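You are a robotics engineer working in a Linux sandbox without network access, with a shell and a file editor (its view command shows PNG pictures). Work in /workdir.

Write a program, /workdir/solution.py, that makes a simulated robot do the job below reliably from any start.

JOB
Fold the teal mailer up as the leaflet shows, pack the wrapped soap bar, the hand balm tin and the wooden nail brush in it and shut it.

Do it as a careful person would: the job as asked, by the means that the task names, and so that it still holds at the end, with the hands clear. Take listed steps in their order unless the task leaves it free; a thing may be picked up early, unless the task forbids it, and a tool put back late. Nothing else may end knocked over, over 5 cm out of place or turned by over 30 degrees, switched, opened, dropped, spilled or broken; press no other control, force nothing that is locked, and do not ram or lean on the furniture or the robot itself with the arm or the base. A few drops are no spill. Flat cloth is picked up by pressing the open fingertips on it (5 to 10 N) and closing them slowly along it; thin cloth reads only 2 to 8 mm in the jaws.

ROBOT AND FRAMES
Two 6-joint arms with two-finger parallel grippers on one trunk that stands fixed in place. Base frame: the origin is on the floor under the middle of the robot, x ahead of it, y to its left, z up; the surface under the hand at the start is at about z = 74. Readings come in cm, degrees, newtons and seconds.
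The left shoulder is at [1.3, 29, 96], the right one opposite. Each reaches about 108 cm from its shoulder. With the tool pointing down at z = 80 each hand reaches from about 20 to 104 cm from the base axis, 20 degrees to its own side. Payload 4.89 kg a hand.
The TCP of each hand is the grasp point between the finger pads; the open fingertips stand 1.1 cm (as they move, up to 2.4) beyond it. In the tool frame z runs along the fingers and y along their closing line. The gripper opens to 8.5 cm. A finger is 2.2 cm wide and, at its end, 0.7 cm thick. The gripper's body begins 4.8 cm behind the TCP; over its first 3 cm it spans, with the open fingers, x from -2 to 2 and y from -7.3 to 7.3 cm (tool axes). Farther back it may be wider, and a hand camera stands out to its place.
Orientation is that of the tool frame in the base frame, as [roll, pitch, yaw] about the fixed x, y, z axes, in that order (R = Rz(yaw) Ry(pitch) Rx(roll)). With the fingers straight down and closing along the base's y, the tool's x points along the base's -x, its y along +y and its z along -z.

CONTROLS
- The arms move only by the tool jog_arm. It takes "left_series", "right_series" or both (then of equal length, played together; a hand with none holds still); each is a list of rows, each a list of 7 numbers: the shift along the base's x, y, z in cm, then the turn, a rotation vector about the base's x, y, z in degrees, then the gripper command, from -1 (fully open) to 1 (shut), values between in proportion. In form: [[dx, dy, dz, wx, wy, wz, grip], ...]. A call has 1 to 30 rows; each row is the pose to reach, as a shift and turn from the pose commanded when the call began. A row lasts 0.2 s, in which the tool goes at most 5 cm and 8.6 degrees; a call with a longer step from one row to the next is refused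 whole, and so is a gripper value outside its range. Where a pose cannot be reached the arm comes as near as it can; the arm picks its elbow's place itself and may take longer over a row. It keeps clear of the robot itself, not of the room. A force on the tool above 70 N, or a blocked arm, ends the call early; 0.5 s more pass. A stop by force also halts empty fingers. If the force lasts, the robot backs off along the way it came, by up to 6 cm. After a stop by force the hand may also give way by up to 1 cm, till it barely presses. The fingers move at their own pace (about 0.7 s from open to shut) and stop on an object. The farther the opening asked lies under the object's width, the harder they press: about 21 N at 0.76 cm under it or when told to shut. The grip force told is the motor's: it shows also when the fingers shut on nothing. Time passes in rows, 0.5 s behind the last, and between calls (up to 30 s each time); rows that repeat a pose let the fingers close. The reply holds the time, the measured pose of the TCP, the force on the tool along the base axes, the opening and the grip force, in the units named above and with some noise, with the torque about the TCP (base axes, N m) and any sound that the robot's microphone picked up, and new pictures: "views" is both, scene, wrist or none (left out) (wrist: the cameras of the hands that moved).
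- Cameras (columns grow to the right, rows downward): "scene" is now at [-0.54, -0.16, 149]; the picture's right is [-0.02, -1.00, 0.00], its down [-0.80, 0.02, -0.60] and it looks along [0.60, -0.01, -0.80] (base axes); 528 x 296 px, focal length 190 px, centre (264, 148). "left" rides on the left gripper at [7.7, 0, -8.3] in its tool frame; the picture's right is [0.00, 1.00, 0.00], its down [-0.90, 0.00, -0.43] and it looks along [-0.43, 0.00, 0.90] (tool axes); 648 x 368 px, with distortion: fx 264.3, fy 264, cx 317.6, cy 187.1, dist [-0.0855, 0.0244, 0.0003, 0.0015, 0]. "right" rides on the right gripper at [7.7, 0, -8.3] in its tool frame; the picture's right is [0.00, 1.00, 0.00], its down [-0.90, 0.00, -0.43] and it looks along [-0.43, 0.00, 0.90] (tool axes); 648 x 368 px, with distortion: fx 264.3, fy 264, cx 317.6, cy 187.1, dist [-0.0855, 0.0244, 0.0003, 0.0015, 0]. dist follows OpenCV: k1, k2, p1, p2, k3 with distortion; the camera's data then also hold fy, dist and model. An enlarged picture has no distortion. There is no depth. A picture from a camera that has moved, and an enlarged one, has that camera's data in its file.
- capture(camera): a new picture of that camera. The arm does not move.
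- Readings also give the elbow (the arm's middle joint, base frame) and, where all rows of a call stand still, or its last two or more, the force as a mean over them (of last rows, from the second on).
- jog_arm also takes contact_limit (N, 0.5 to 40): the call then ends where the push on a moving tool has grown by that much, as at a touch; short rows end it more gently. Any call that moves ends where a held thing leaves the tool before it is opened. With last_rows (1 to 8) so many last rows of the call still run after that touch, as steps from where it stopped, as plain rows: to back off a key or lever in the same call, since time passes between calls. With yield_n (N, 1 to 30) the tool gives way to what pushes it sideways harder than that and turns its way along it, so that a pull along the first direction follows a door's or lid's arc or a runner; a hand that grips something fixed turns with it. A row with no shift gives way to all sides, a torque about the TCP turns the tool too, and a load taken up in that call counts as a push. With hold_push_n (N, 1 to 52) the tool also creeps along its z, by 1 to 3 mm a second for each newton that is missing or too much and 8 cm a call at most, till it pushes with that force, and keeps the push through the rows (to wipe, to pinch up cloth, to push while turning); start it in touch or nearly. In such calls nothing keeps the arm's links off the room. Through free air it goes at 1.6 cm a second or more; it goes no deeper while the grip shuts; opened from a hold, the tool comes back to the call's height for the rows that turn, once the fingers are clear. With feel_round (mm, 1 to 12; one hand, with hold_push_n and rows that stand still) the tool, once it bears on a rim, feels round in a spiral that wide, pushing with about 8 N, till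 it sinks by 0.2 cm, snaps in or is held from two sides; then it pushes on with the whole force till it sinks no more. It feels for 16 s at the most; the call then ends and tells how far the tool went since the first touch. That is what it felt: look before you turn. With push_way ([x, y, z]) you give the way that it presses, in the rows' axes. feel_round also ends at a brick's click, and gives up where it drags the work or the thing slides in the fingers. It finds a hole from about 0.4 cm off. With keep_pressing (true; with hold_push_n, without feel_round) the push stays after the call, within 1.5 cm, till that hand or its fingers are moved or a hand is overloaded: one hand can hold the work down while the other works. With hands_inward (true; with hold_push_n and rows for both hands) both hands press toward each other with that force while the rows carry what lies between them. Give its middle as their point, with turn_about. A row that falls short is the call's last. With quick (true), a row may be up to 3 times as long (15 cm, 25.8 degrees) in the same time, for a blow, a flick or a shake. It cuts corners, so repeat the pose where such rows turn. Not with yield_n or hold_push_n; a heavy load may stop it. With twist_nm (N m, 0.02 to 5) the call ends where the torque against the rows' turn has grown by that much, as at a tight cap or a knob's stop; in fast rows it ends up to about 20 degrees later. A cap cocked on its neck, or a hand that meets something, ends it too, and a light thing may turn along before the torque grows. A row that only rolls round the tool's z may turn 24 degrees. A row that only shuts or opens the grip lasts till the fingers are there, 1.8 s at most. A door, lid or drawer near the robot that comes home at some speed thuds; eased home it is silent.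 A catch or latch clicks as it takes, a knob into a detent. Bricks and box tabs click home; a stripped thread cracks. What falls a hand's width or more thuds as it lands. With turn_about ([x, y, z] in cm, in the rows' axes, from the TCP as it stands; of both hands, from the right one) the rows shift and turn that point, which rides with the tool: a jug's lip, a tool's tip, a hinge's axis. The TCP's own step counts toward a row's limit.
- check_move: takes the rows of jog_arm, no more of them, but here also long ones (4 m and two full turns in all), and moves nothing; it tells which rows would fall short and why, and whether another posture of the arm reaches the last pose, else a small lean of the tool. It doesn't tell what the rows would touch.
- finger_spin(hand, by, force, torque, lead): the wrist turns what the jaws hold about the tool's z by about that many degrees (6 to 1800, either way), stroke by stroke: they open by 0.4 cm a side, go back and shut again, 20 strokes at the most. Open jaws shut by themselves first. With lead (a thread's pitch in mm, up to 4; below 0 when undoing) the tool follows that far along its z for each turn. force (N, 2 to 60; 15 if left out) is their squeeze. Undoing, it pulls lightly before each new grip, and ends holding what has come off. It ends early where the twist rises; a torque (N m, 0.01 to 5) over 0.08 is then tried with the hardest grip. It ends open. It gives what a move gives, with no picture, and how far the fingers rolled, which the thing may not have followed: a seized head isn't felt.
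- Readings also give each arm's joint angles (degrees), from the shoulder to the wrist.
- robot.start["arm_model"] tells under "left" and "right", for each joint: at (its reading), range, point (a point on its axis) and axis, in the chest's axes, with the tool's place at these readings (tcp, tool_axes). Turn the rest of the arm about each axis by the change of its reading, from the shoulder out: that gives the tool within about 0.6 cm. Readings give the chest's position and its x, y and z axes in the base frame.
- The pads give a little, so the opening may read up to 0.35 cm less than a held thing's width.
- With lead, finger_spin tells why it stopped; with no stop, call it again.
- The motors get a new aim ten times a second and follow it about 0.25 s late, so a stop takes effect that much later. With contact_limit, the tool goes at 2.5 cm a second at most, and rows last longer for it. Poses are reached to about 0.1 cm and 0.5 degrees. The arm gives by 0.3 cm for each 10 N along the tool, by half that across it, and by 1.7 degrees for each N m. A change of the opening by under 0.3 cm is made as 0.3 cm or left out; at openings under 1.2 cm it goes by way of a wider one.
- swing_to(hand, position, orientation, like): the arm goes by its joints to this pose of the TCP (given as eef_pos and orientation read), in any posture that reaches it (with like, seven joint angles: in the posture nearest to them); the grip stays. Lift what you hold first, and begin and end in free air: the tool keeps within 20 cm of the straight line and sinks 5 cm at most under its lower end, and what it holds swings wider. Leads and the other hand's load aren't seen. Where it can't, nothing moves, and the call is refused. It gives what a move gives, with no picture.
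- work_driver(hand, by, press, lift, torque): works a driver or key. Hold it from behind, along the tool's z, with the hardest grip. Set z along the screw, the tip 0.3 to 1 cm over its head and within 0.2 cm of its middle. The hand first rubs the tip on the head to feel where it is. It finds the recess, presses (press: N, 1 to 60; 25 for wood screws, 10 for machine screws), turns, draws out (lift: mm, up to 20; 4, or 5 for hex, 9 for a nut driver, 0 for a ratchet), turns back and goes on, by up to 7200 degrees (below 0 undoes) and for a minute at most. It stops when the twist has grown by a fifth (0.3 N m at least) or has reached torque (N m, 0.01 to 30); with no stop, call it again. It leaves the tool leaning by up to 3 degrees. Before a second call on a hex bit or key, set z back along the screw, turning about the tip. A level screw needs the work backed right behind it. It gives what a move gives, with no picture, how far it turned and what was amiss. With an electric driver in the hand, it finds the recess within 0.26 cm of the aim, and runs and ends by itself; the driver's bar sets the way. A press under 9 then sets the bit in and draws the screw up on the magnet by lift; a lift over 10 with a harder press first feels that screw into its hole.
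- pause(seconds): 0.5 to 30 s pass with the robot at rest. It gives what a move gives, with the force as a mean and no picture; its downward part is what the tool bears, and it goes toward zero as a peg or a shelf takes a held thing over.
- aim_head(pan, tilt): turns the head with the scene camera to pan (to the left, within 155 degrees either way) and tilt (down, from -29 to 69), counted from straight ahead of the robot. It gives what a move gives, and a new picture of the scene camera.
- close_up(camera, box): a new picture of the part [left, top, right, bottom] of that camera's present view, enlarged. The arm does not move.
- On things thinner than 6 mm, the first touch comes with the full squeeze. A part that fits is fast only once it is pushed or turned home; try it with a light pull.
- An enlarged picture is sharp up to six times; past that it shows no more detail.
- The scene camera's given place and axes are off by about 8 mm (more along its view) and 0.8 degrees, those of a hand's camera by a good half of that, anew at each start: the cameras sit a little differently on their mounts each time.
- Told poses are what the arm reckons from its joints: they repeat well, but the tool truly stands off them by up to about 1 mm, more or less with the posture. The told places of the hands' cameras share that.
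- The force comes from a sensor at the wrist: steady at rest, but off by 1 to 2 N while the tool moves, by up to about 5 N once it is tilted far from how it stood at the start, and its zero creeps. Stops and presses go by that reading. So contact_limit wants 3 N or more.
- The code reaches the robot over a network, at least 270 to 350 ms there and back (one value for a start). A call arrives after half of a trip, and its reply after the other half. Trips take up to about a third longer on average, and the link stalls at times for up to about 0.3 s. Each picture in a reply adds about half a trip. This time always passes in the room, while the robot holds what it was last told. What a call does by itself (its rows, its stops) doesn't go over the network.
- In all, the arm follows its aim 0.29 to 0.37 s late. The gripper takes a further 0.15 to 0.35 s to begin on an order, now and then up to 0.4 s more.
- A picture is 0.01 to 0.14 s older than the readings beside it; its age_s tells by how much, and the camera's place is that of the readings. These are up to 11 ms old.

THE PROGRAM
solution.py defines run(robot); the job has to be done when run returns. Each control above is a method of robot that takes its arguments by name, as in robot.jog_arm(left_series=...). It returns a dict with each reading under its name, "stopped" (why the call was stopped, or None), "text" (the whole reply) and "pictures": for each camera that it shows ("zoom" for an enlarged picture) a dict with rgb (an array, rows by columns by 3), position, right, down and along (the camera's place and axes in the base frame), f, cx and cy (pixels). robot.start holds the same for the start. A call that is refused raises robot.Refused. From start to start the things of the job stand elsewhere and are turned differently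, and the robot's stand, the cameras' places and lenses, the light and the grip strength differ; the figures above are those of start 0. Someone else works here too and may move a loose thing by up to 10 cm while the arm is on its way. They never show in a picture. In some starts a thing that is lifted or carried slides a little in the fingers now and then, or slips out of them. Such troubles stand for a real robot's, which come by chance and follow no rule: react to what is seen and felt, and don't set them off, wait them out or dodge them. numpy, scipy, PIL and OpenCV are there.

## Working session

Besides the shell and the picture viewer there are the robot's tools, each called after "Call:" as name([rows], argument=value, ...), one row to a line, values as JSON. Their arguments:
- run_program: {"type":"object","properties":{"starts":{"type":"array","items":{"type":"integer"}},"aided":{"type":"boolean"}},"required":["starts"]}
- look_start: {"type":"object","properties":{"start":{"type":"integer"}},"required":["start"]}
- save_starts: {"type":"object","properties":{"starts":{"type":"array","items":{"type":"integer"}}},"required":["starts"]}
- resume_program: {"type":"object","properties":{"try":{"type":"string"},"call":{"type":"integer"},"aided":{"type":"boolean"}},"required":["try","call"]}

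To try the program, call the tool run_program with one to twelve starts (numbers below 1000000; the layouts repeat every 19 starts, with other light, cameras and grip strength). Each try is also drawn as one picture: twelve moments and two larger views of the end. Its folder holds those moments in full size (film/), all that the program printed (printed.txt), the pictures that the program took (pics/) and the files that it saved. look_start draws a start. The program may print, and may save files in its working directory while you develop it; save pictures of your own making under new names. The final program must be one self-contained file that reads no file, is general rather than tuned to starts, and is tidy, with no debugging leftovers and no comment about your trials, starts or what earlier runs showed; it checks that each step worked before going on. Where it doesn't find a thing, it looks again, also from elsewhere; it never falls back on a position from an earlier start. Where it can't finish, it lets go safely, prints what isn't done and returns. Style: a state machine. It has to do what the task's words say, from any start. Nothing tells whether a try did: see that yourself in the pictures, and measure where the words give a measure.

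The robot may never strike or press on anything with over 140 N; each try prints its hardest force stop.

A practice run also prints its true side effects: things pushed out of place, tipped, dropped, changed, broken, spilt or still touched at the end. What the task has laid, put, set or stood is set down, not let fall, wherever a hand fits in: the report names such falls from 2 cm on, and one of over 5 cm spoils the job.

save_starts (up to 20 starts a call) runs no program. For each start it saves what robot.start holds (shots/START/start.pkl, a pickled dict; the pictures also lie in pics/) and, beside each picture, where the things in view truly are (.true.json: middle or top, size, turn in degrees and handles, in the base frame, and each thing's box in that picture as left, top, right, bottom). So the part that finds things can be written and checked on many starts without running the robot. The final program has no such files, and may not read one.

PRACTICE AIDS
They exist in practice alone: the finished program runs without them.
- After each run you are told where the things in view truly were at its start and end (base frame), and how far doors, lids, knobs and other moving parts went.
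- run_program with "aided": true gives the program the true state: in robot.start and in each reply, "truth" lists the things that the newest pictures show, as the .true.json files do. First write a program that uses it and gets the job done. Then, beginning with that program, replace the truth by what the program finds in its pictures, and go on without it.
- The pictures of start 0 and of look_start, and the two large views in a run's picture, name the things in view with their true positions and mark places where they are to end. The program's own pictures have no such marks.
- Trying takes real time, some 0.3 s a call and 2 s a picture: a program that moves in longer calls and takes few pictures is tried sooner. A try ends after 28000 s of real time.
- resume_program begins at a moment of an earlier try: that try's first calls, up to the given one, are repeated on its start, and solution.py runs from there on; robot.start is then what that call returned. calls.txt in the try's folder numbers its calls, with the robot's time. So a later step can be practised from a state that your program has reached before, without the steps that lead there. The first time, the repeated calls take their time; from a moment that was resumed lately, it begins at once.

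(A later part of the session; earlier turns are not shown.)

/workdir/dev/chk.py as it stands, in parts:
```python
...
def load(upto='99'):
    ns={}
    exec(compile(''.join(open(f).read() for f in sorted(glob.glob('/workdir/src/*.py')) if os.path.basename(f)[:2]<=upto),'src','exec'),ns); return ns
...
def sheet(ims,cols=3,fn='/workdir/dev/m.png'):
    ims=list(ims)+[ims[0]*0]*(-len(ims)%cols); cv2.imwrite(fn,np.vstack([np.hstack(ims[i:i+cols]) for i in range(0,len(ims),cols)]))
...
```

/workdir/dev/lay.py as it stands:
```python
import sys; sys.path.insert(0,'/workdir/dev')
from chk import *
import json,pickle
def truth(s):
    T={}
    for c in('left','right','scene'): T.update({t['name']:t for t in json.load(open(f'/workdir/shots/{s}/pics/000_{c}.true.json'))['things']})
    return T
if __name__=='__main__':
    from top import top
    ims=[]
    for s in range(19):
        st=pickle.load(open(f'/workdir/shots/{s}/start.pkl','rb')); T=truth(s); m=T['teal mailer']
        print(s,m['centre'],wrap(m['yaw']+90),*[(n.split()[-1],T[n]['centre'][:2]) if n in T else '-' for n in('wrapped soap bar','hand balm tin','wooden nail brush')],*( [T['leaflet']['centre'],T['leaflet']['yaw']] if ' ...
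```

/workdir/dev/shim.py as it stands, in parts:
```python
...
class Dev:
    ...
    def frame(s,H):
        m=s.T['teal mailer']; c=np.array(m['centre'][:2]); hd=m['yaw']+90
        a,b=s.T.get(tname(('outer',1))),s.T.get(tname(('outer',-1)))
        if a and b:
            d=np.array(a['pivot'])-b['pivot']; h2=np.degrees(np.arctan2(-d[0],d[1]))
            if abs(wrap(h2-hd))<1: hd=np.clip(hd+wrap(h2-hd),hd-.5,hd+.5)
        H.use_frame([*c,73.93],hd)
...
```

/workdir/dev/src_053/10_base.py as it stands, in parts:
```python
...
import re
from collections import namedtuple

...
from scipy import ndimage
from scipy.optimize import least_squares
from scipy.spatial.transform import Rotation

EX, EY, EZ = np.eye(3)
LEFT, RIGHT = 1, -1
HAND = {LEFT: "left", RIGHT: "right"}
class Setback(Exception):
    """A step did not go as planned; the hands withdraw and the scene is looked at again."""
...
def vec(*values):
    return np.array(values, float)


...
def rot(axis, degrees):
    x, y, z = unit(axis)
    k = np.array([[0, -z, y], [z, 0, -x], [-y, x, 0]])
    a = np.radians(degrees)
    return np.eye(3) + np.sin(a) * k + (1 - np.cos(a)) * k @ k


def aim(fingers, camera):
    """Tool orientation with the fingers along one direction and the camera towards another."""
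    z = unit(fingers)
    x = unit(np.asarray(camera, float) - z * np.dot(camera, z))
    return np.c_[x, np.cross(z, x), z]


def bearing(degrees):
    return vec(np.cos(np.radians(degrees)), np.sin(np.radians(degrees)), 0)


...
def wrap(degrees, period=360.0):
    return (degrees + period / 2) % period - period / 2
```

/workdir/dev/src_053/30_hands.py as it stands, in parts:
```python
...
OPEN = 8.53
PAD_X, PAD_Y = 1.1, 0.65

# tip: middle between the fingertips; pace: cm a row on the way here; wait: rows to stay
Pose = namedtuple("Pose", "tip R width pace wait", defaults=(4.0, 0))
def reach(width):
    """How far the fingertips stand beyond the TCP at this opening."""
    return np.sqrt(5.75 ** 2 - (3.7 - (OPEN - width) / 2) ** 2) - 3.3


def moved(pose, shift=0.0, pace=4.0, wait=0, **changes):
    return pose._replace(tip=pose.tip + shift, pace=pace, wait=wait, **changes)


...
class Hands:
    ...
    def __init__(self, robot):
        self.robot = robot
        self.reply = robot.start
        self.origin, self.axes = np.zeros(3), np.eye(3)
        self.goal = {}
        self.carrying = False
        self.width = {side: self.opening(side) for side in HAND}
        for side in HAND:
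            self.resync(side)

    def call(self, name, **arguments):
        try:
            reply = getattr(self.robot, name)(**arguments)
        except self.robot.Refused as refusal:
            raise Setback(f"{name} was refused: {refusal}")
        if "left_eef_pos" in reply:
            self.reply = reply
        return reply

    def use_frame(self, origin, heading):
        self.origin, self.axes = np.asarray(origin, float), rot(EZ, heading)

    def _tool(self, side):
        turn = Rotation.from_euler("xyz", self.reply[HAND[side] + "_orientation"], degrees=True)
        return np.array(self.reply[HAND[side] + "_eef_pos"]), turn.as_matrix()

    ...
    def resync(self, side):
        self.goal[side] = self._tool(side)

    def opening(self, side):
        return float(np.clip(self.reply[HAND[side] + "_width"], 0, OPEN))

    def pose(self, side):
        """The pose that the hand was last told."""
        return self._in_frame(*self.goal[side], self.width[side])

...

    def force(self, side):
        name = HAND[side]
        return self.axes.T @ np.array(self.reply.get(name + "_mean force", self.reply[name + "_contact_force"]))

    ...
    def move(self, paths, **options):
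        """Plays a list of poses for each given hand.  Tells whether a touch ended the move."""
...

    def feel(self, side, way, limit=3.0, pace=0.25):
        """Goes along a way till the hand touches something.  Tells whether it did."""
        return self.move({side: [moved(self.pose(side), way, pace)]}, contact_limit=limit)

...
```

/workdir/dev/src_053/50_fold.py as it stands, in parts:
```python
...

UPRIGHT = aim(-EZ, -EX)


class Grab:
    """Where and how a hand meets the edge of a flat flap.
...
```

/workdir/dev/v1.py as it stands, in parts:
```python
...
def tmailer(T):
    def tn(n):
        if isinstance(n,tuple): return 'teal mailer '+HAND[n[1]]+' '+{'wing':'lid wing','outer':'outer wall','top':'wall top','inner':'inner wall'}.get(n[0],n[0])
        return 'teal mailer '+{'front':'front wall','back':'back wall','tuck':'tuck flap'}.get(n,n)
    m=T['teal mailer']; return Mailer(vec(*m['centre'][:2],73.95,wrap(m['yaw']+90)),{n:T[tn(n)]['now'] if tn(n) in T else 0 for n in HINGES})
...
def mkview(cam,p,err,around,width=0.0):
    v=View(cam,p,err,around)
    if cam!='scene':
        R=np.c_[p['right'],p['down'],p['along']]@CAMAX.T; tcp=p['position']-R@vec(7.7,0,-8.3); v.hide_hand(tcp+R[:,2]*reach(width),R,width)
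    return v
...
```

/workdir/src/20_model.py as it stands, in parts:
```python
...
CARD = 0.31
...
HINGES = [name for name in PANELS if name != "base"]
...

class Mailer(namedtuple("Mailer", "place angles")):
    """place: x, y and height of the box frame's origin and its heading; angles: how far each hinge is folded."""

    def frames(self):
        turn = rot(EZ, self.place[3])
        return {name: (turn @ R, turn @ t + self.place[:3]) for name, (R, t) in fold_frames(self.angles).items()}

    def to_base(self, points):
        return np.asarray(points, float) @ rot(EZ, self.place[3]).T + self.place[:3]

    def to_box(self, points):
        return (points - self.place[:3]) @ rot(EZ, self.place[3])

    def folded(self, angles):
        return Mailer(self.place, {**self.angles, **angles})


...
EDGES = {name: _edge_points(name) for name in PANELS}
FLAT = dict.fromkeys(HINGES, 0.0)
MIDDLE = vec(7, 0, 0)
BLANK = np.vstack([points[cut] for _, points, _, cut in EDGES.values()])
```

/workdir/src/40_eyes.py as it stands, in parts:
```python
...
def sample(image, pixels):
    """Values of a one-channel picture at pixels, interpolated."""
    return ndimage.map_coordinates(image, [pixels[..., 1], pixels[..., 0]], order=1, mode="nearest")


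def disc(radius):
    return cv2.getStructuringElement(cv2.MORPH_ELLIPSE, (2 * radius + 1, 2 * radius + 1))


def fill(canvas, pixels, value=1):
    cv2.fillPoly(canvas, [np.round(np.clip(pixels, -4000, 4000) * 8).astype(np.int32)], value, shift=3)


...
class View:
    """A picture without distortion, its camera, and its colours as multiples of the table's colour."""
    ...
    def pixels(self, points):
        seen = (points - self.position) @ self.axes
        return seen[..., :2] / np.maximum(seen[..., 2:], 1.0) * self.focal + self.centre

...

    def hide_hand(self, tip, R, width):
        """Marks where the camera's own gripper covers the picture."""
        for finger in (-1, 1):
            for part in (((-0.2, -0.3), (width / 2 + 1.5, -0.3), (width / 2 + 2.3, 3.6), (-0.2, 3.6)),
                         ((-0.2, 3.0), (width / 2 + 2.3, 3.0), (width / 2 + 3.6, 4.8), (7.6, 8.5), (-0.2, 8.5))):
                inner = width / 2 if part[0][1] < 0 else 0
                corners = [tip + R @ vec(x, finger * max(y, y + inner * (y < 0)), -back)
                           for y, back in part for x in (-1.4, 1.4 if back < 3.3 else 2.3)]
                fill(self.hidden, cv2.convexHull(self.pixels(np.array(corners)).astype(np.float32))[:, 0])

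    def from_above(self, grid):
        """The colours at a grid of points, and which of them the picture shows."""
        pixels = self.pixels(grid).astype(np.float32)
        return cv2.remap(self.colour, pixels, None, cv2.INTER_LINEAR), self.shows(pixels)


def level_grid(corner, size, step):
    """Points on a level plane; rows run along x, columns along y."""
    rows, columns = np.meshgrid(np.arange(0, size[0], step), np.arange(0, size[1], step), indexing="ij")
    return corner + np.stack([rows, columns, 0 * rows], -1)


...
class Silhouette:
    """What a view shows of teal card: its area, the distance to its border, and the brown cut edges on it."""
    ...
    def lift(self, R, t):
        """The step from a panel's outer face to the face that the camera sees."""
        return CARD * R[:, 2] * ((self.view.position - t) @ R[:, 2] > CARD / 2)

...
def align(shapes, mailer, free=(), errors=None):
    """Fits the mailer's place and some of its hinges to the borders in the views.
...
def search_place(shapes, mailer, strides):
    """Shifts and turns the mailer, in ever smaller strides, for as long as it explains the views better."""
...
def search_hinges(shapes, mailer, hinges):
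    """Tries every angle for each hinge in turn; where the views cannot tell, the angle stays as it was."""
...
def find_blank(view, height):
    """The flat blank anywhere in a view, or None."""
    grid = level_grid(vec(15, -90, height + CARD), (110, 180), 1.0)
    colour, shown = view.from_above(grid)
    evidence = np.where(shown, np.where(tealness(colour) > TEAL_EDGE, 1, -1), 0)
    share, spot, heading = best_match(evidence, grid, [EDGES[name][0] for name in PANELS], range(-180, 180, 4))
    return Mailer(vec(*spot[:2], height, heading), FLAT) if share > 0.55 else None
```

```bash
cd /workdir; python3 - <<'E'
import re
def sub(fn,a,b,n=1):
    s=open(fn).read(); assert s.count(a)>=1,(fn,a); open(fn,'w').write(s.replace(a,b) if n==0 else s.replace(a,b,n))
sub('src/10_base.py','from collections import namedtuple','from collections import Counter, namedtuple')
sub('src/10_base.py','from scipy.optimize import least_squares\n','')
sub('src/20_model.py','''R[:, 2]



class Mailer''','''R[:, 2]


class Mailer''')
sub('src/20_model.py','''BLANK = np.vstack([points[cut] for _, points, _, cut in EDGES.values()])
''','''BLANK = np.vstack([points[cut] for _, points, _, cut in EDGES.values()])


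# ---------------------------------------------------------------- the things to pack

Item = namedtuple("Item", "name length width")
SOAP, TIN, BRUSH = Item("soap bar", 7.8, 5.0), Item("balm tin", 5.3, 5.3), Item("nail brush", 8.4, 3.2)
ITEMS = SOAP, TIN, BRUSH
ITEM_HEIGHT = 2.0

# where a thing lies: its middle on the table, and the heading of its length
Spot = namedtuple("Spot", "point heading")


def gap(item, spot, points):
    """How far points lie from a thing's outline, seen from above."""
    offset = ((points - spot.point) @ rot(EZ, spot.heading))[..., :2]
    if item is TIN:
        return np.linalg.norm(offset, axis=-1) - item.width / 2
    return np.linalg.norm(np.maximum(np.abs(offset) - vec(item.length, item.width) / 2, 0), axis=-1)
''')
sub('src/30_hands.py','''        self.carrying = False
''','''        self.carrying = False
        self.clicks = 0
''')
sub('src/30_hands.py','''            self.reply = reply
        return reply
''','''            self.reply = reply
        self.clicks += sum(line.count("click") for line in re.findall(r"heard:.*", reply["text"]))
        return reply
''')
sub('src/30_hands.py','''    def force(self, side):''','''    def in_room(self, side):
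        """The measured pose in the base frame."""
        tcp, R = self._tool(side)
        return Pose(tcp + R[:, 2] * reach(self.opening(side)), R, self.opening(side))

    def force(self, side):''')
sub('src/30_hands.py','''    def feel(self''','''    def settle(self, paths):
        """Moves hands to poses in free air and lets them come to rest there."""
        self.move({side: [*path[:-1], path[-1]._replace(wait=1)] for side, path in paths.items()})
        for side in paths:
            self.resync(side)

    def feel(self''')
sub('src/30_hands.py','''def moved(pose''','''UPRIGHT = aim(-EZ, -EX)


def moved(pose''')
sub('src/30_hands.py','''/ 2) ** 2) - 3.3


UPRIGHT = aim(-EZ, -EX)

''','''/ 2) ** 2) - 3.3

''')
sub('src/30_hands.py','''PAD_X, PAD_Y = 1.1, 0.65
''','''PAD_X, PAD_Y, FINGER_Y = 1.1, 0.65, 1.3
UPRIGHT = aim(-EZ, -EX)
''')
sub('src/40_eyes.py','''    def hide_hand(self, tip, R, width):
        """Marks where the camera's own gripper covers the picture."""
''','''    def hide_hand(self, pose):
        """Marks where the camera's own gripper covers the picture."""
        tip, R, width = pose[:3]
''')
sub('src/40_eyes.py','''def level_grid(''','''class Eyes:
    """Takes views with the three cameras and keeps how far each one sits off its told place."""

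    def __init__(self, hands):
        self.hands = hands
        self.errors = {camera: np.zeros(6) for camera in ("scene", *HAND.values())}
        self.head = None

    def turn_head(self, pan, tilt):
        picture = self.hands.call("aim_head", pan=pan, tilt=tilt)["pictures"]["scene"]
        self.head = View("scene", picture, np.zeros(6), vec(60, 0, 74))

    def from_head(self, around, half):
        """An enlarged view that reaches so far to either side of a point."""
        size = half * self.head.focal[0] / np.linalg.norm(around - self.head.position) * vec(1, 0.56)
        middle = np.clip(self.head.pixels(around), size, vec(*self.head.shape[::-1]) - size)
        box = [int(value) for value in (*(middle - size), *(middle + size))]
        picture = self.hands.call("close_up", camera="scene", box=box)["pictures"]["zoom"]
        return View("scene", picture, self.errors["scene"], around * (1, 1, 0) + self.hands.origin[2] * EZ)

    def from_hand(self, side, around):
        picture = self.hands.call("capture", camera=HAND[side])["pictures"][HAND[side]]
        view = View(HAND[side], picture, self.errors[HAND[side]], around)
        view.hide_hand(self.hands.in_room(side))
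        return view


def level_grid(''')
sub('dev/v1.py','v.hide_hand(tcp+R[:,2]*reach(width),R,width)','v.hide_hand(Pose(tcp+R[:,2]*reach(width),R,width))')
E
cat >> src/40_eyes.py <<'E'


def measure_mailer(views, mailer, hinges):
    """The mailer as the views show it, starting from a guess in which some hinges are in doubt; None if it does not fit."""
    shapes = [Silhouette(view) for view in views]
    for strides, doubted in (((1.5, 0.5), hinges), ((6, 3, 1.5, 0.5), HINGES)):
        guess = mailer
        for _ in range(2):
            guess = search_hinges(shapes, search_place(shapes, guess, strides), doubted)
        fitted, share = align(shapes, guess, HINGES)
        if share > 0.7:
            return fitted
    return None


# ---------------------------------------------------------------- the table and the things on it

class Table:
    """A map of the table top: its front and left edge, and how much room there is at each place."""

    STEP = 0.5

    def __init__(self, view, mailer):
        self.grid = level_grid(vec(15, -90, mailer.place[2]), (115, 180), self.STEP)
        colour, shown = view.from_above(self.grid)
        red, green, blue = np.moveaxis(np.log(cv2.GaussianBlur(colour, (0, 0), 1.0) + 0.02), -1, 0)
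        even = np.hypot(*np.gradient(green)) < 0.05
        bare = shown & even & (np.abs(red - blue) < 0.13) & (np.abs(red - green) < 0.08)
        blank = np.zeros(bare.shape, np.uint8)
        for corners, *_ in EDGES.values():
            fill(blank, self.cells(mailer.to_base(corners))[:, ::-1])
        patches, _ = ndimage.label(ndimage.binary_opening(bare, disc(3)))
        beside = np.unique(patches[cv2.dilate(blank, disc(8)) > 0])
        top = np.isin(patches, [patch for patch in beside if patch and np.sum(patches == patch) > 1500])
        if top.sum() * self.STEP ** 2 < 2500:
            raise Setback("the table top was not made out")
        top = cv2.dilate(top.astype(np.uint8), disc(1))
        hull = np.zeros_like(top)
        fill(hull, cv2.convexHull(cv2.findNonZero(top))[:, 0])
        self.top = hull > 0
        self.front = np.median(self.grid[self.top.argmax(0), 0, 0][self.top.any(0)])
        self.left = np.median(self.grid[0, -1 - self.top[:, ::-1].argmax(1), 1][self.top.any(1)])
        self.free = top | cv2.dilate(blank, disc(5)) | (self.grid[..., 0] < self.front + 3)

    def clear_of(self, spots):
        """Notes which of the things on the table are loose ones; what remains must not be touched."""
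        free = self.free > 0
        for item, spot in spots.items():
            free |= gap(item, spot, self.grid) < 3.5
        blocked = ndimage.binary_opening(~free, disc(2))
        self.distance = ndimage.distance_transform_edt(~blocked) * self.STEP

    def cells(self, points):
        return (points - self.grid[0, 0])[..., :2] / self.STEP

    def room(self, points):
        return sample(self.distance, self.cells(points)[..., ::-1])

    def holds(self, points):
        return sample(self.top.astype(np.float32), self.cells(points)[..., ::-1]) > 0.5


def coloured_like(item, colour):
    red, green, blue = np.moveaxis(np.log(colour + 0.02), -1, 0)
    if item is TIN:
        return (red - green > 0.07) & (blue - green > 0.07) & (green > -1.7)
    yellow = red - green < 0.3 * (red - blue)
    return (red - blue > 0.28) & (red > green) & (green > -1.0) & (yellow if item is SOAP else ~yellow)


def find_item(view, item, grid, allowed, slack):
    """Where a view shows a patch of a thing's colour and, within some slack, its size; None if nowhere."""
    step = grid[1, 0, 0] - grid[0, 0, 0]
    colour, shown = view.from_above(grid + ITEM_HEIGHT / 2 * EZ)
    mask = ndimage.binary_opening(coloured_like(item, colour) & shown & allowed, disc(1))
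    mask = cv2.morphologyEx(mask.astype(np.uint8), cv2.MORPH_CLOSE, disc(int(1.3 / step)))
    best = slack, None
    for outline in cv2.findContours(mask, cv2.RETR_EXTERNAL, cv2.CHAIN_APPROX_NONE)[0]:
        corners = grid[0, 0] + step * np.c_[cv2.boxPoints(cv2.minAreaRect(outline))[:, ::-1], np.zeros(4)]
        short, long = sorted(np.diff(corners[:3], axis=0), key=np.linalg.norm)
        size = vec(np.linalg.norm(long), np.linalg.norm(short))
        misfit = np.abs(size + step - vec(item.length, item.width) - 0.5).max()
        if misfit < best[0] and cv2.contourArea(outline) * step ** 2 > 0.55 * size.prod():
            heading = 0.0 if item is TIN else wrap(np.degrees(np.arctan2(long[1], long[0])), 180)
            best = misfit, Spot(corners.mean(0), heading)
    return best[1]
E
cat > dev/v2.py <<'E'
from v1 import *
ims=[]
for s in range(19):
    st=pickle.load(open(f'/workdir/shots/{s}/start.pkl','rb')); T=truth(s); tm=tmailer(T)
    v=mkview('scene',st['pictures']['scene'],np.zeros(6),vec(60,0,74)); t=time.time()
    m=find_blank(v,74.0); t1=time.time(); m,q=align([Silhouette(v)],m); tb=Table(v,m); t2=time.time()
    g=level_grid(tb.grid[0,0],(115,180),.25); al=tb.holds(g)
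    sp={i:find_item(v,i,g,al,2.2) for i in ITEMS}; t3=time.time()
    out=[]
    for i,n in zip(ITEMS,('wrapped soap bar','hand balm tin','wooden nail brush')):
        out.append('-' if sp[i] is None else f"{sp[i].point[:2]-T[n]['centre'][:2]} {wrap(sp[i].heading-T[n]['yaw'],180) if i is not TIN else 0:.0f}")
    print(s,m.place-tm.place,round(q,2),tb.front,tb.left,*out,np.array([t1-t,t2-t1,t3-t2]))
    tb.clear_of({i:p for i,p in sp.items() if p})
    im=np.clip(v.from_above(tb.grid)[0]*130,0,255).astype(np.uint8)[...,::-1].copy(); im[tb.distance==0,2]=200; im[~tb.top,0]=180; ims.append(im[::-1,::-1])
sheet(ims,4)
E
cd dev; python3 v2.py
```

```text
0 [-0.13  0.31  0.05  1.43] 1.0 35.5 55.5 [-0.68  0.32] 1 [ 0.81 -0.11] 0 [0.85 0.12] 2 [0.18 0.06 0.14]
1 [-0.27  0.26  0.05  1.87] 1.0 45.5 69.0 [-0.6  -0.32] 6 [1.25 0.4 ] 0 [1.21 0.63] 3 [0.18 0.04 0.12]
2 [0.87 0.   0.05 0.53] 1.0 46.5 60.5 [ 0.89 -0.06] 0 [ 1.27 -0.18] 0 [ 1.25 -0.23] 1 [0.17 0.04 0.11]
3 [ 0.35 -2.26  0.05  0.09] 1.0 31.0 62.5 [ 0.14 -2.27] 0 [ 0.83 -2.8 ] 0 [ 1.2  -2.76] -1 [0.17 0.04 0.11]
4 [-1.88  0.33  0.05 -0.45] 1.0 39.5 70.0 [-2.12 -0.23] -2 [-1.58  0.73] 0 [-1.92  0.56] 1 [0.17 0.04 0.12]
5 [0.62 1.53 0.05 0.27] 1.0 36.5 61.0 [0.88 1.07] 2 [1.15 1.48] 0 [1.02 1.48] 1 [0.17 0.04 0.11]
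6 [-2.18  1.28  0.05  0.55] 1.0 38.5 76.5 [-2.11  0.97] -0 [-1.7  1.5] 0 [-1.5   1.12] 0 [0.18 0.04 0.13]
7 [ 0.81  0.01  0.05 -0.16] 1.0 46.5 74.5 [ 0.85 -0.07] 0 [ 0.85 -0.05] 0 [ 1.18 -0.07] 1 [0.18 0.04 0.12]
8 [-0.47 -0.55  0.05 -0.48] 1.0 45.0 75.0 [-0.07 -0.58] -1 [-0.61 -0.64] 0 [-0.61 -0.14] -1 [0.18 0.04 0.12]
9 [-0.11  0.26  0.05  0.68] 1.0 35.5 60.0 [-0.28  0.41] 2 [0.3  0.28] 0 [0.09 0.54] 1 [0.17 0.04 0.11]
10 [ 0.   -0.63  0.05 -0.96] 1.0 36.0 59.5 [ 0.46 -0.58] -4 [-0.21 -0.56] 0 [-0.05 -0.88] 1 [0.17 0.04 0.12]
11 [-0.86  0.63  0.05  0.18] 0.99 50.0 76.5 [-1.05  0.83] -5 [-0.51  0.34] 0 - [0.19 0.04 0.11]
12 [0.74 1.1  0.05 0.07] 1.0 31.5 71.5 [0.82 1.03] -1 [1.12 1.02] 0 [0.98 1.14] 0 [0.19 0.04 0.11]
13 [ 1.07 -1.36  0.05 -0.09] 1.0 42.0 68.0 [ 0.52 -1.72] 0 [ 1.55 -1.3 ] 0 [ 1.66 -1.39] 4 [0.17 0.04 0.11]
14 [-1.34 -1.85  0.05 -0.02] 0.95 39.5 67.0 [-1.09 -2.26] 1 [-1.   -1.18] 0 [-1.03 -1.61] -1 [0.17 0.04 0.11]
15 [ 2.02 -0.86  0.05 -0.11] 0.99 42.5 60.5 [ 2.03 -0.3 ] -2 [ 2.27 -1.8 ] 0 [ 2.66 -1.92] 1 [0.18 0.04 0.12]
16 [ 1.19  1.16  0.05 -0.41] 1.0 42.0 72.5 [1.22 1.6 ] 4 [1.45 0.85] 0 [1.93 0.68] -0 [0.18 0.04 0.11]
17 [-0.03  0.6   0.05 -0.12] 1.0 35.5 66.0 [0.12 0.63] 1 [-0.02  0.62] 0 [-0.15  0.58] -1 [0.17 0.04 0.12]
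18 [-0.48 -1.23  0.05  0.28] 1.0 30.5 57.75 [-0.63 -1.47] 1 [-0.15 -1.38] 0 [22.75 14.49] 27 [0.18 0.04 0.12]
```

View /workdir/dev/m.png

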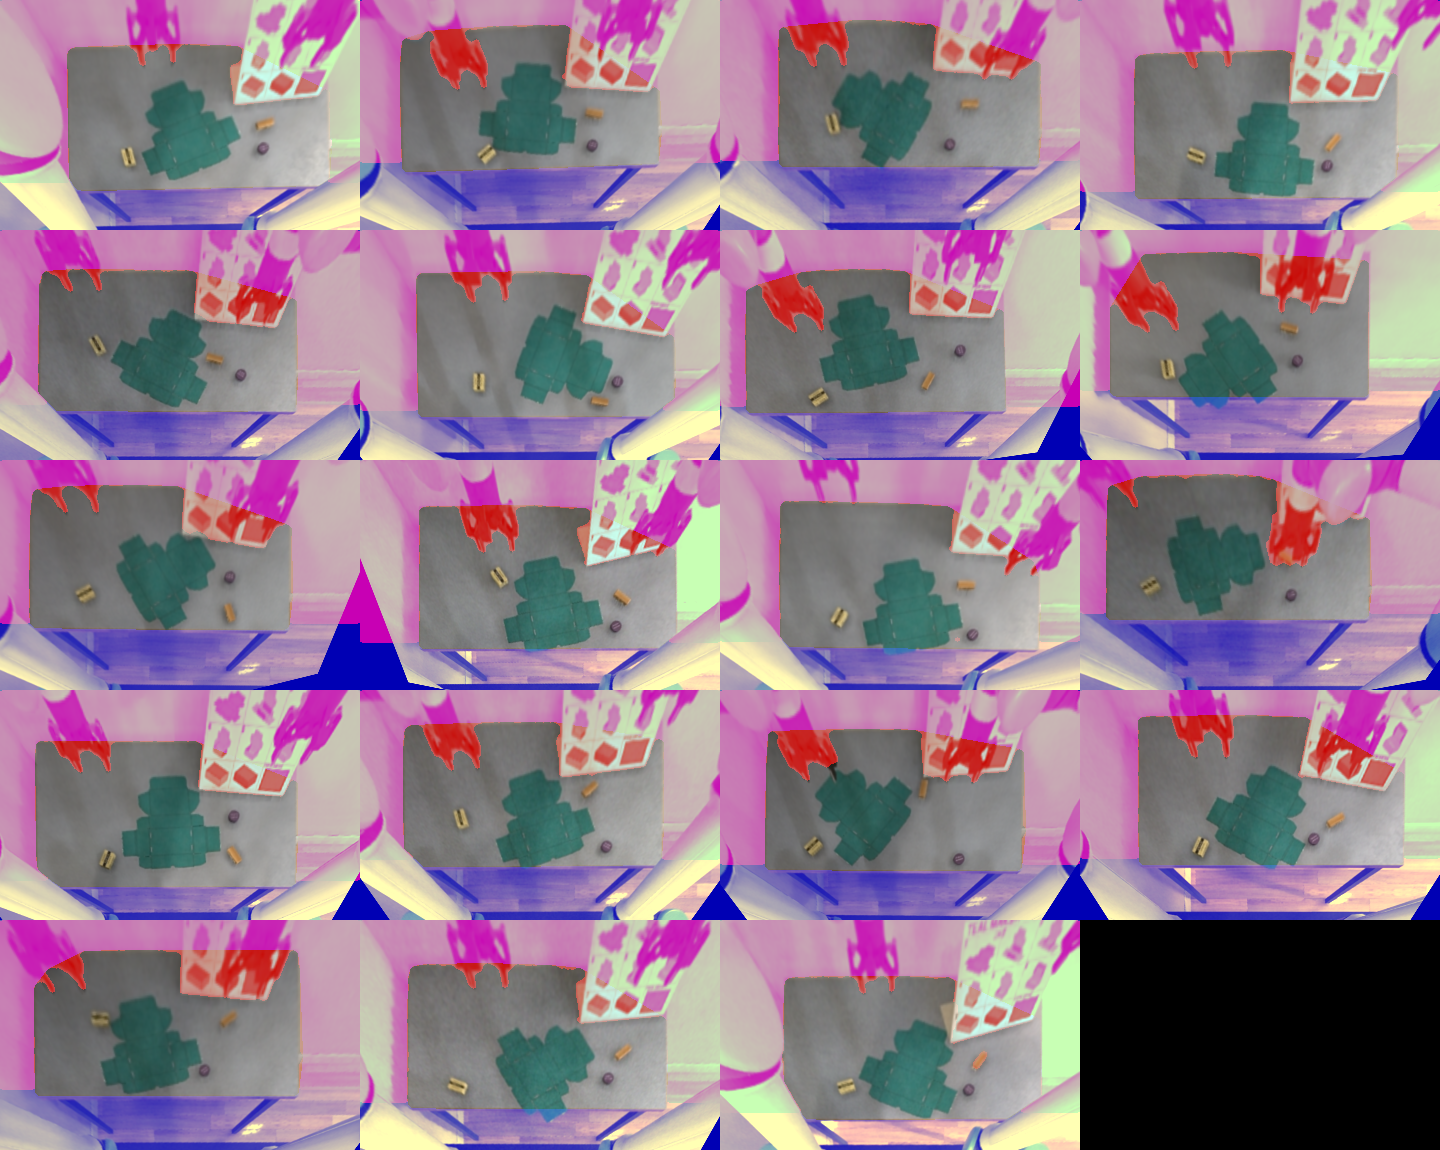

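```bash
cd /workdir; python3 - <<'E'
def sub(fn,a,b,n=1):
    s=open(fn).read(); assert s.count(a)>=1,(fn,a); open(fn,'w').write(s.replace(a,b) if n==0 else s.replace(a,b,n))
sub('src/40_eyes.py','''    return (red - blue > 0.28) & (red > green) & (green > -1.0) & (yellow if item is SOAP else ~yellow)''',
'''    return (red > green) & (green > -1.0) & (yellow & (red - blue > 0.28) if item is SOAP else ~yellow & (red - blue > 0.48))''')
E
cat > src/45_arrange.py <<'E'


# ---------------------------------------------------------------- making room

HUB = vec(2, 0, CARD)


def work_place(table, mailer, give=0.0):
    """Whether the blank lies where both hands can fold it: lid away, on the table, clear of everything fixed."""
    x, y, _, heading = mailer.place
    return (abs(wrap(heading)) <= 1 + 6 * give and -2 * give <= y <= min(16, table.left - 46) + give
            and max(table.front + 17, 51) - 1.5 * give <= x <= max(table.front + 18, 62) + 2 * give
            and table.room(mailer.to_base(BLANK)).min() >= 2.5 - 1.5 * give)


def way_between(start, goal, detour, count):
    """Places on a way on which the blank turns about its middle and that bulges out by a detour."""
    share = np.linspace(0, 1, count)[:, None]
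    first, last = start.to_base(MIDDLE), goal.to_base(MIDDLE)
    middles = first + share * (last - first) + np.sin(np.pi * share) * detour
    headings = start.place[3] + share[:, 0] * wrap(goal.place[3] - start.place[3])
    return [Mailer(np.r_[middle - MIDDLE[0] * bearing(heading), heading], FLAT) for middle, heading in zip(middles, headings)]


def sweep_of(way):
    return np.array([mailer.to_base(BLANK[::2]) for mailer in way])


def hinders(item, spot, sweep):
    """Whether a thing lies in the blank's way, or too near its last place for the fingers."""
    gaps = gap(item, spot, sweep)
    return gaps[-1].min() < 4.0 or gaps[1:].min(initial=9) < min(1.5, gaps[0].min() - 0.2)


def plan_way(table, mailer, spots):
    """The way to a work place that clears everything fixed and needs the fewest things put aside."""
    if work_place(table, mailer, give=1.0):
        return [mailer]
    near = max(table.front + 17, 51)
    goals = [Mailer(vec(x, y, mailer.place[2], 0), FLAT) for x in (near, near + 1, near + 4) for y in np.arange(0, 17, 1.5)]
    count = 8 + int(abs(wrap(mailer.place[3])) / 6)
    best = np.inf, None
    for goal in (goal for goal in goals if work_place(table, goal)):
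        for detour in (vec(x, y, 0) for x in (0, -4, 4, -8) for y in (0, 4, -4, 8, 14)):
            cost = 0.5 * np.linalg.norm(detour) + 0.3 * abs(goal.place[1] - 5) + 0.3 * (goal.place[0] - near)
            if cost >= best[0]:
                continue
            way = way_between(mailer, goal, detour, count)
            sweep = sweep_of(way)
            room = table.room(sweep).min(1)
            cost += 20 * max(0, min(2.0, room[0]) - room.min()) + 8 * sum(hinders(*thing, sweep) for thing in spots.items())
            cost += 20 * max(0, table.front + 9 - min(step.to_base(HUB)[0] for step in way))
            if cost < best[0]:
                best = cost, (goal, detour)
    if best[1] is None:
        raise Setback("there is no room to fold the mailer")
    return way_between(mailer, *best[1], 2 * count)


def free_spot(table, item, spots, sweep):
    """The nearest spot for a thing that is out of the blank's way and well on the table."""
    places = table.grid[::3, ::3].reshape(-1, 3)
    x, y, _ = places.T
    places = places[(x > max(table.front + 7, 38)) & (x < 84) & (y > -52) & (y < table.left - 12) & (table.room(places) > 9)]
    for point in sorted(places, key=lambda point: np.linalg.norm(point - spots[item].point)):
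        spot = Spot(point, spots[item].heading)
        apart = all(gap(other, where, point) > 9 for other, where in spots.items() if other is not item)
        if apart and gap(item, spot, sweep[-1]).min() > 7 and gap(item, spot, sweep).min() > 3.5:
            if cv2.pointPolygonTest(cv2.convexHull(sweep[-1, :, :2].astype(np.float32)), tuple(point[:2]), False) < 0:
                return spot
    raise Setback(f"there is no room to put the {item.name} aside")


def feel_table(hands, mailer):
    """The height of the table, felt through the blank's base."""
    hands.use_frame(mailer.place[:3], 0)
    hands.settle({LEFT: [Pose(14 * EZ, UPRIGHT, 0.0), Pose(3 * EZ, UPRIGHT, 0.0, 2.0)]})
    unloaded = hands.force(LEFT)[2]
    if not hands.feel(LEFT, -7 * EZ):
        raise Setback("the table was not felt")
    height = hands.in_room(LEFT).tip[2] - CARD + (hands.force(LEFT)[2] - unloaded) / 28
    hands.lift(LEFT, 6)
    return height


def drag(hands, way):
    """Presses on the blank with both hands and slides it along a way, as far as one stroke turns it."""
    turned = np.abs([wrap(mailer.place[3] - way[0].place[3]) for mailer in way])
    way = way[:np.sum(turned <= turned[-1] / np.ceil(turned[-1] / 66 + 1e-6) + 1e-6)]
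    across = bearing(90 - way[len(way) // 2].place[3])
    tips = {side: np.array([mailer.to_base(HUB + side * 11.5 * across) for mailer in way]) for side in HAND}
    longest = max(np.linalg.norm(np.diff(points, axis=0), axis=1).max() for points in tips.values())
    parts = np.linspace(0, 1, int(longest / 1.2) + 2)[1:]
    hands.use_frame(np.zeros(3), 0)
    paths = {side: [Pose(a + part * (b - a), UPRIGHT, 0.0) for a, b in zip(points, points[1:]) for part in parts]
             for side, points in tips.items()}
    first = {side: Pose(points[0], UPRIGHT, 0.0) for side, points in tips.items()}
    hands.settle({side: [moved(pose, 12 * EZ), moved(pose, 3 * EZ, 3.0), moved(pose, 0.4 * EZ, 1.0)] for side, pose in first.items()})
    hands.move({side: [moved(hands.pose(side), wait=5), *(moved(pose, 0.4 * EZ) for pose in paths[side])] for side in HAND},
               hold_push_n=14, keep_pressing=True)
    for side in HAND:
        hands.resync(side)
    hands.settle({side: [moved(hands.pose(side), 2 * EZ, 1.0), moved(hands.pose(side), 10 * EZ)] for side in HAND})
E
cat > dev/v3.py <<'E'
from v1 import *
ims=[]
for s in range(19):
    st=pickle.load(open(f'/workdir/shots/{s}/start.pkl','rb')); T=truth(s); tm=tmailer(T)
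    v=mkview('scene',st['pictures']['scene'],np.zeros(6),vec(60,0,74))
    m=find_blank(v,74.0); m,q=align([Silhouette(v)],m); tb=Table(v,m)
    g=level_grid(tb.grid[0,0],(115,180),.25); al=tb.holds(g)
    sp={i:find_item(v,i,g,al,2.2) for i in ITEMS}; sp={i:p for i,p in sp.items() if p}
    tb.free[(tb.grid[...,1]>12)&tb.top]=1
    tb.clear_of(sp); t=time.time()
    im=np.clip(v.from_above(tb.grid)[0]*130,0,255).astype(np.uint8)[...,::-1].copy(); im[tb.distance==0,2]=200
    try:
        way=plan_way(tb,m,sp); t1=time.time(); sw=sweep_of(way); park=[i for i in sp if hinders(i,sp[i],sw)]
        for P in sw[::2]:
            for r,c in tb.cells(P).astype(int): im[r,c]=(0,200,200)
        for r,c in tb.cells(way[-1].to_base(BLANK)).astype(int): im[r,c]=(255,255,255)
        for i in park:
            sp[i]=free_spot(tb,i,sp,sw); r,c=tb.cells(sp[i].point).astype(int); cv2.circle(im,(int(c),int(r)),7,(255,0,0),1)
        print(s,len(sp),m.place,'->',way[-1].place,len(way),[(i.name,sp[i].point[:2]) for i in park],tb.room(sw).min().round(1),np.array([t1-t,time.time()-t1]))
    except Setback as e: print(s,e)
    ims.append(im[::-1,::-1][30:])
sheet(ims,4)
E
cd dev; python3 v3.py
```

```text
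0 3 [56.77 -5.79 74.   22.43] -> [52.5  4.5 74.   0. ] 22 [('soap bar', array([48., 39.]))] 6.5 [0.29 0.02]
1 3 [66.03  5.96 74.   -5.13] -> [62.5  6.  74.  -0. ] 16 [('soap bar', array([54., 42.]))] 2.6 [0.16 0.02]
2 3 [69.37  2.   74.   60.53] -> [63.5  6.  74.   0. ] 36 [('soap bar', array([66., 42.]))] 7.7 [0.42 0.02]
3 3 [45.55 -2.46 74.   -4.91] -> [51.   4.5 74.  -0. ] 16 [('soap bar', array([51. , 40.5]))] 2.8 [0.3  0.02]
4 3 [ 58.52  10.23  74.   -26.45] -> [56.5  6.  74.   0. ] 24 [('nail brush', array([ 70.5, -22.5]))] 2.2 [0.32 0.01]
5 3 [  67.22   -4.37   74.   -110.73] -> [53.5  6.  74.  -0. ] 52 [('soap bar', array([52.5, 40.5]))] 2.0 [0.92 0.02]
6 3 [64.72 14.98 74.   13.55] -> [55.5  6.  74.  -0. ] 20 [('nail brush', array([ 48., -27.]))] 3.1 [0.22 0.02]
7 3 [ 66.01   9.81  74.   124.84] -> [63.5 13.5 74.   0. ] 56 [('nail brush', array([ 81., -18.]))] 6.4 [0.36 0.02]
8 3 [ 68.43  13.35  74.   -60.48] -> [62.  9. 74.  0.] 36 [] 2.6 [0.09 0.01]
9 3 [48.89 -6.84 74.   11.68] -> [52.5  4.5 74.   0. ] 18 [('soap bar', array([70.5, 31.5]))] 6.4 [0.33 0.02]
10 3 [47.4  -6.53 74.   11.04] -> [53.   4.5 74.  -0. ] 18 [('soap bar', array([51. , 40.5]))] 3.3 [0.33 0.02]
11 3 [ 76.74  30.03  74.   -75.82] -> [67. 15. 74.  0.] 40 [('balm tin', array([ 61.5, -19.5]))] 2.8 [0.06 0.01]
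12 3 [53.94  4.1  74.    3.07] -> [53.94  4.1  74.    3.07] 1 [('soap bar', array([45., 39.])), ('nail brush', array([ 46.5, -31.5]))] 2.8 [0.01 0.01]
13 3 [57.07 -2.86 74.   18.91] -> [59.   4.5 74.  -0. ] 22 [] 3.1 [0.01 0.  ]
14 3 [64.06 13.15 74.   50.98] -> [60.5 10.5 74.   0. ] 32 [] 8.3 [0.55 0.01]
15 3 [ 58.62   1.84  74.   -28.11] -> [59.5  4.5 74.   0. ] 24 [('soap bar', array([51. , 40.5]))] 2.9 [0.31 0.01]
16 3 [58.39 14.06 74.   13.59] -> [59.   7.5 74.   0. ] 20 [('balm tin', array([ 49.5, -25.5]))] 2.7 [0.12 0.02]
17 3 [ 52.07   3.6   74.   -59.12] -> [52.5  4.5 74.   0. ] 34 [] 3.0 [0.02 0.01]
18 3 [ 47.32  -4.13  74.   -21.72] -> [51.   4.5 74.   0. ] 22 [('soap bar', array([42., 39.]))] 2.8 [0.34 0.02]
```

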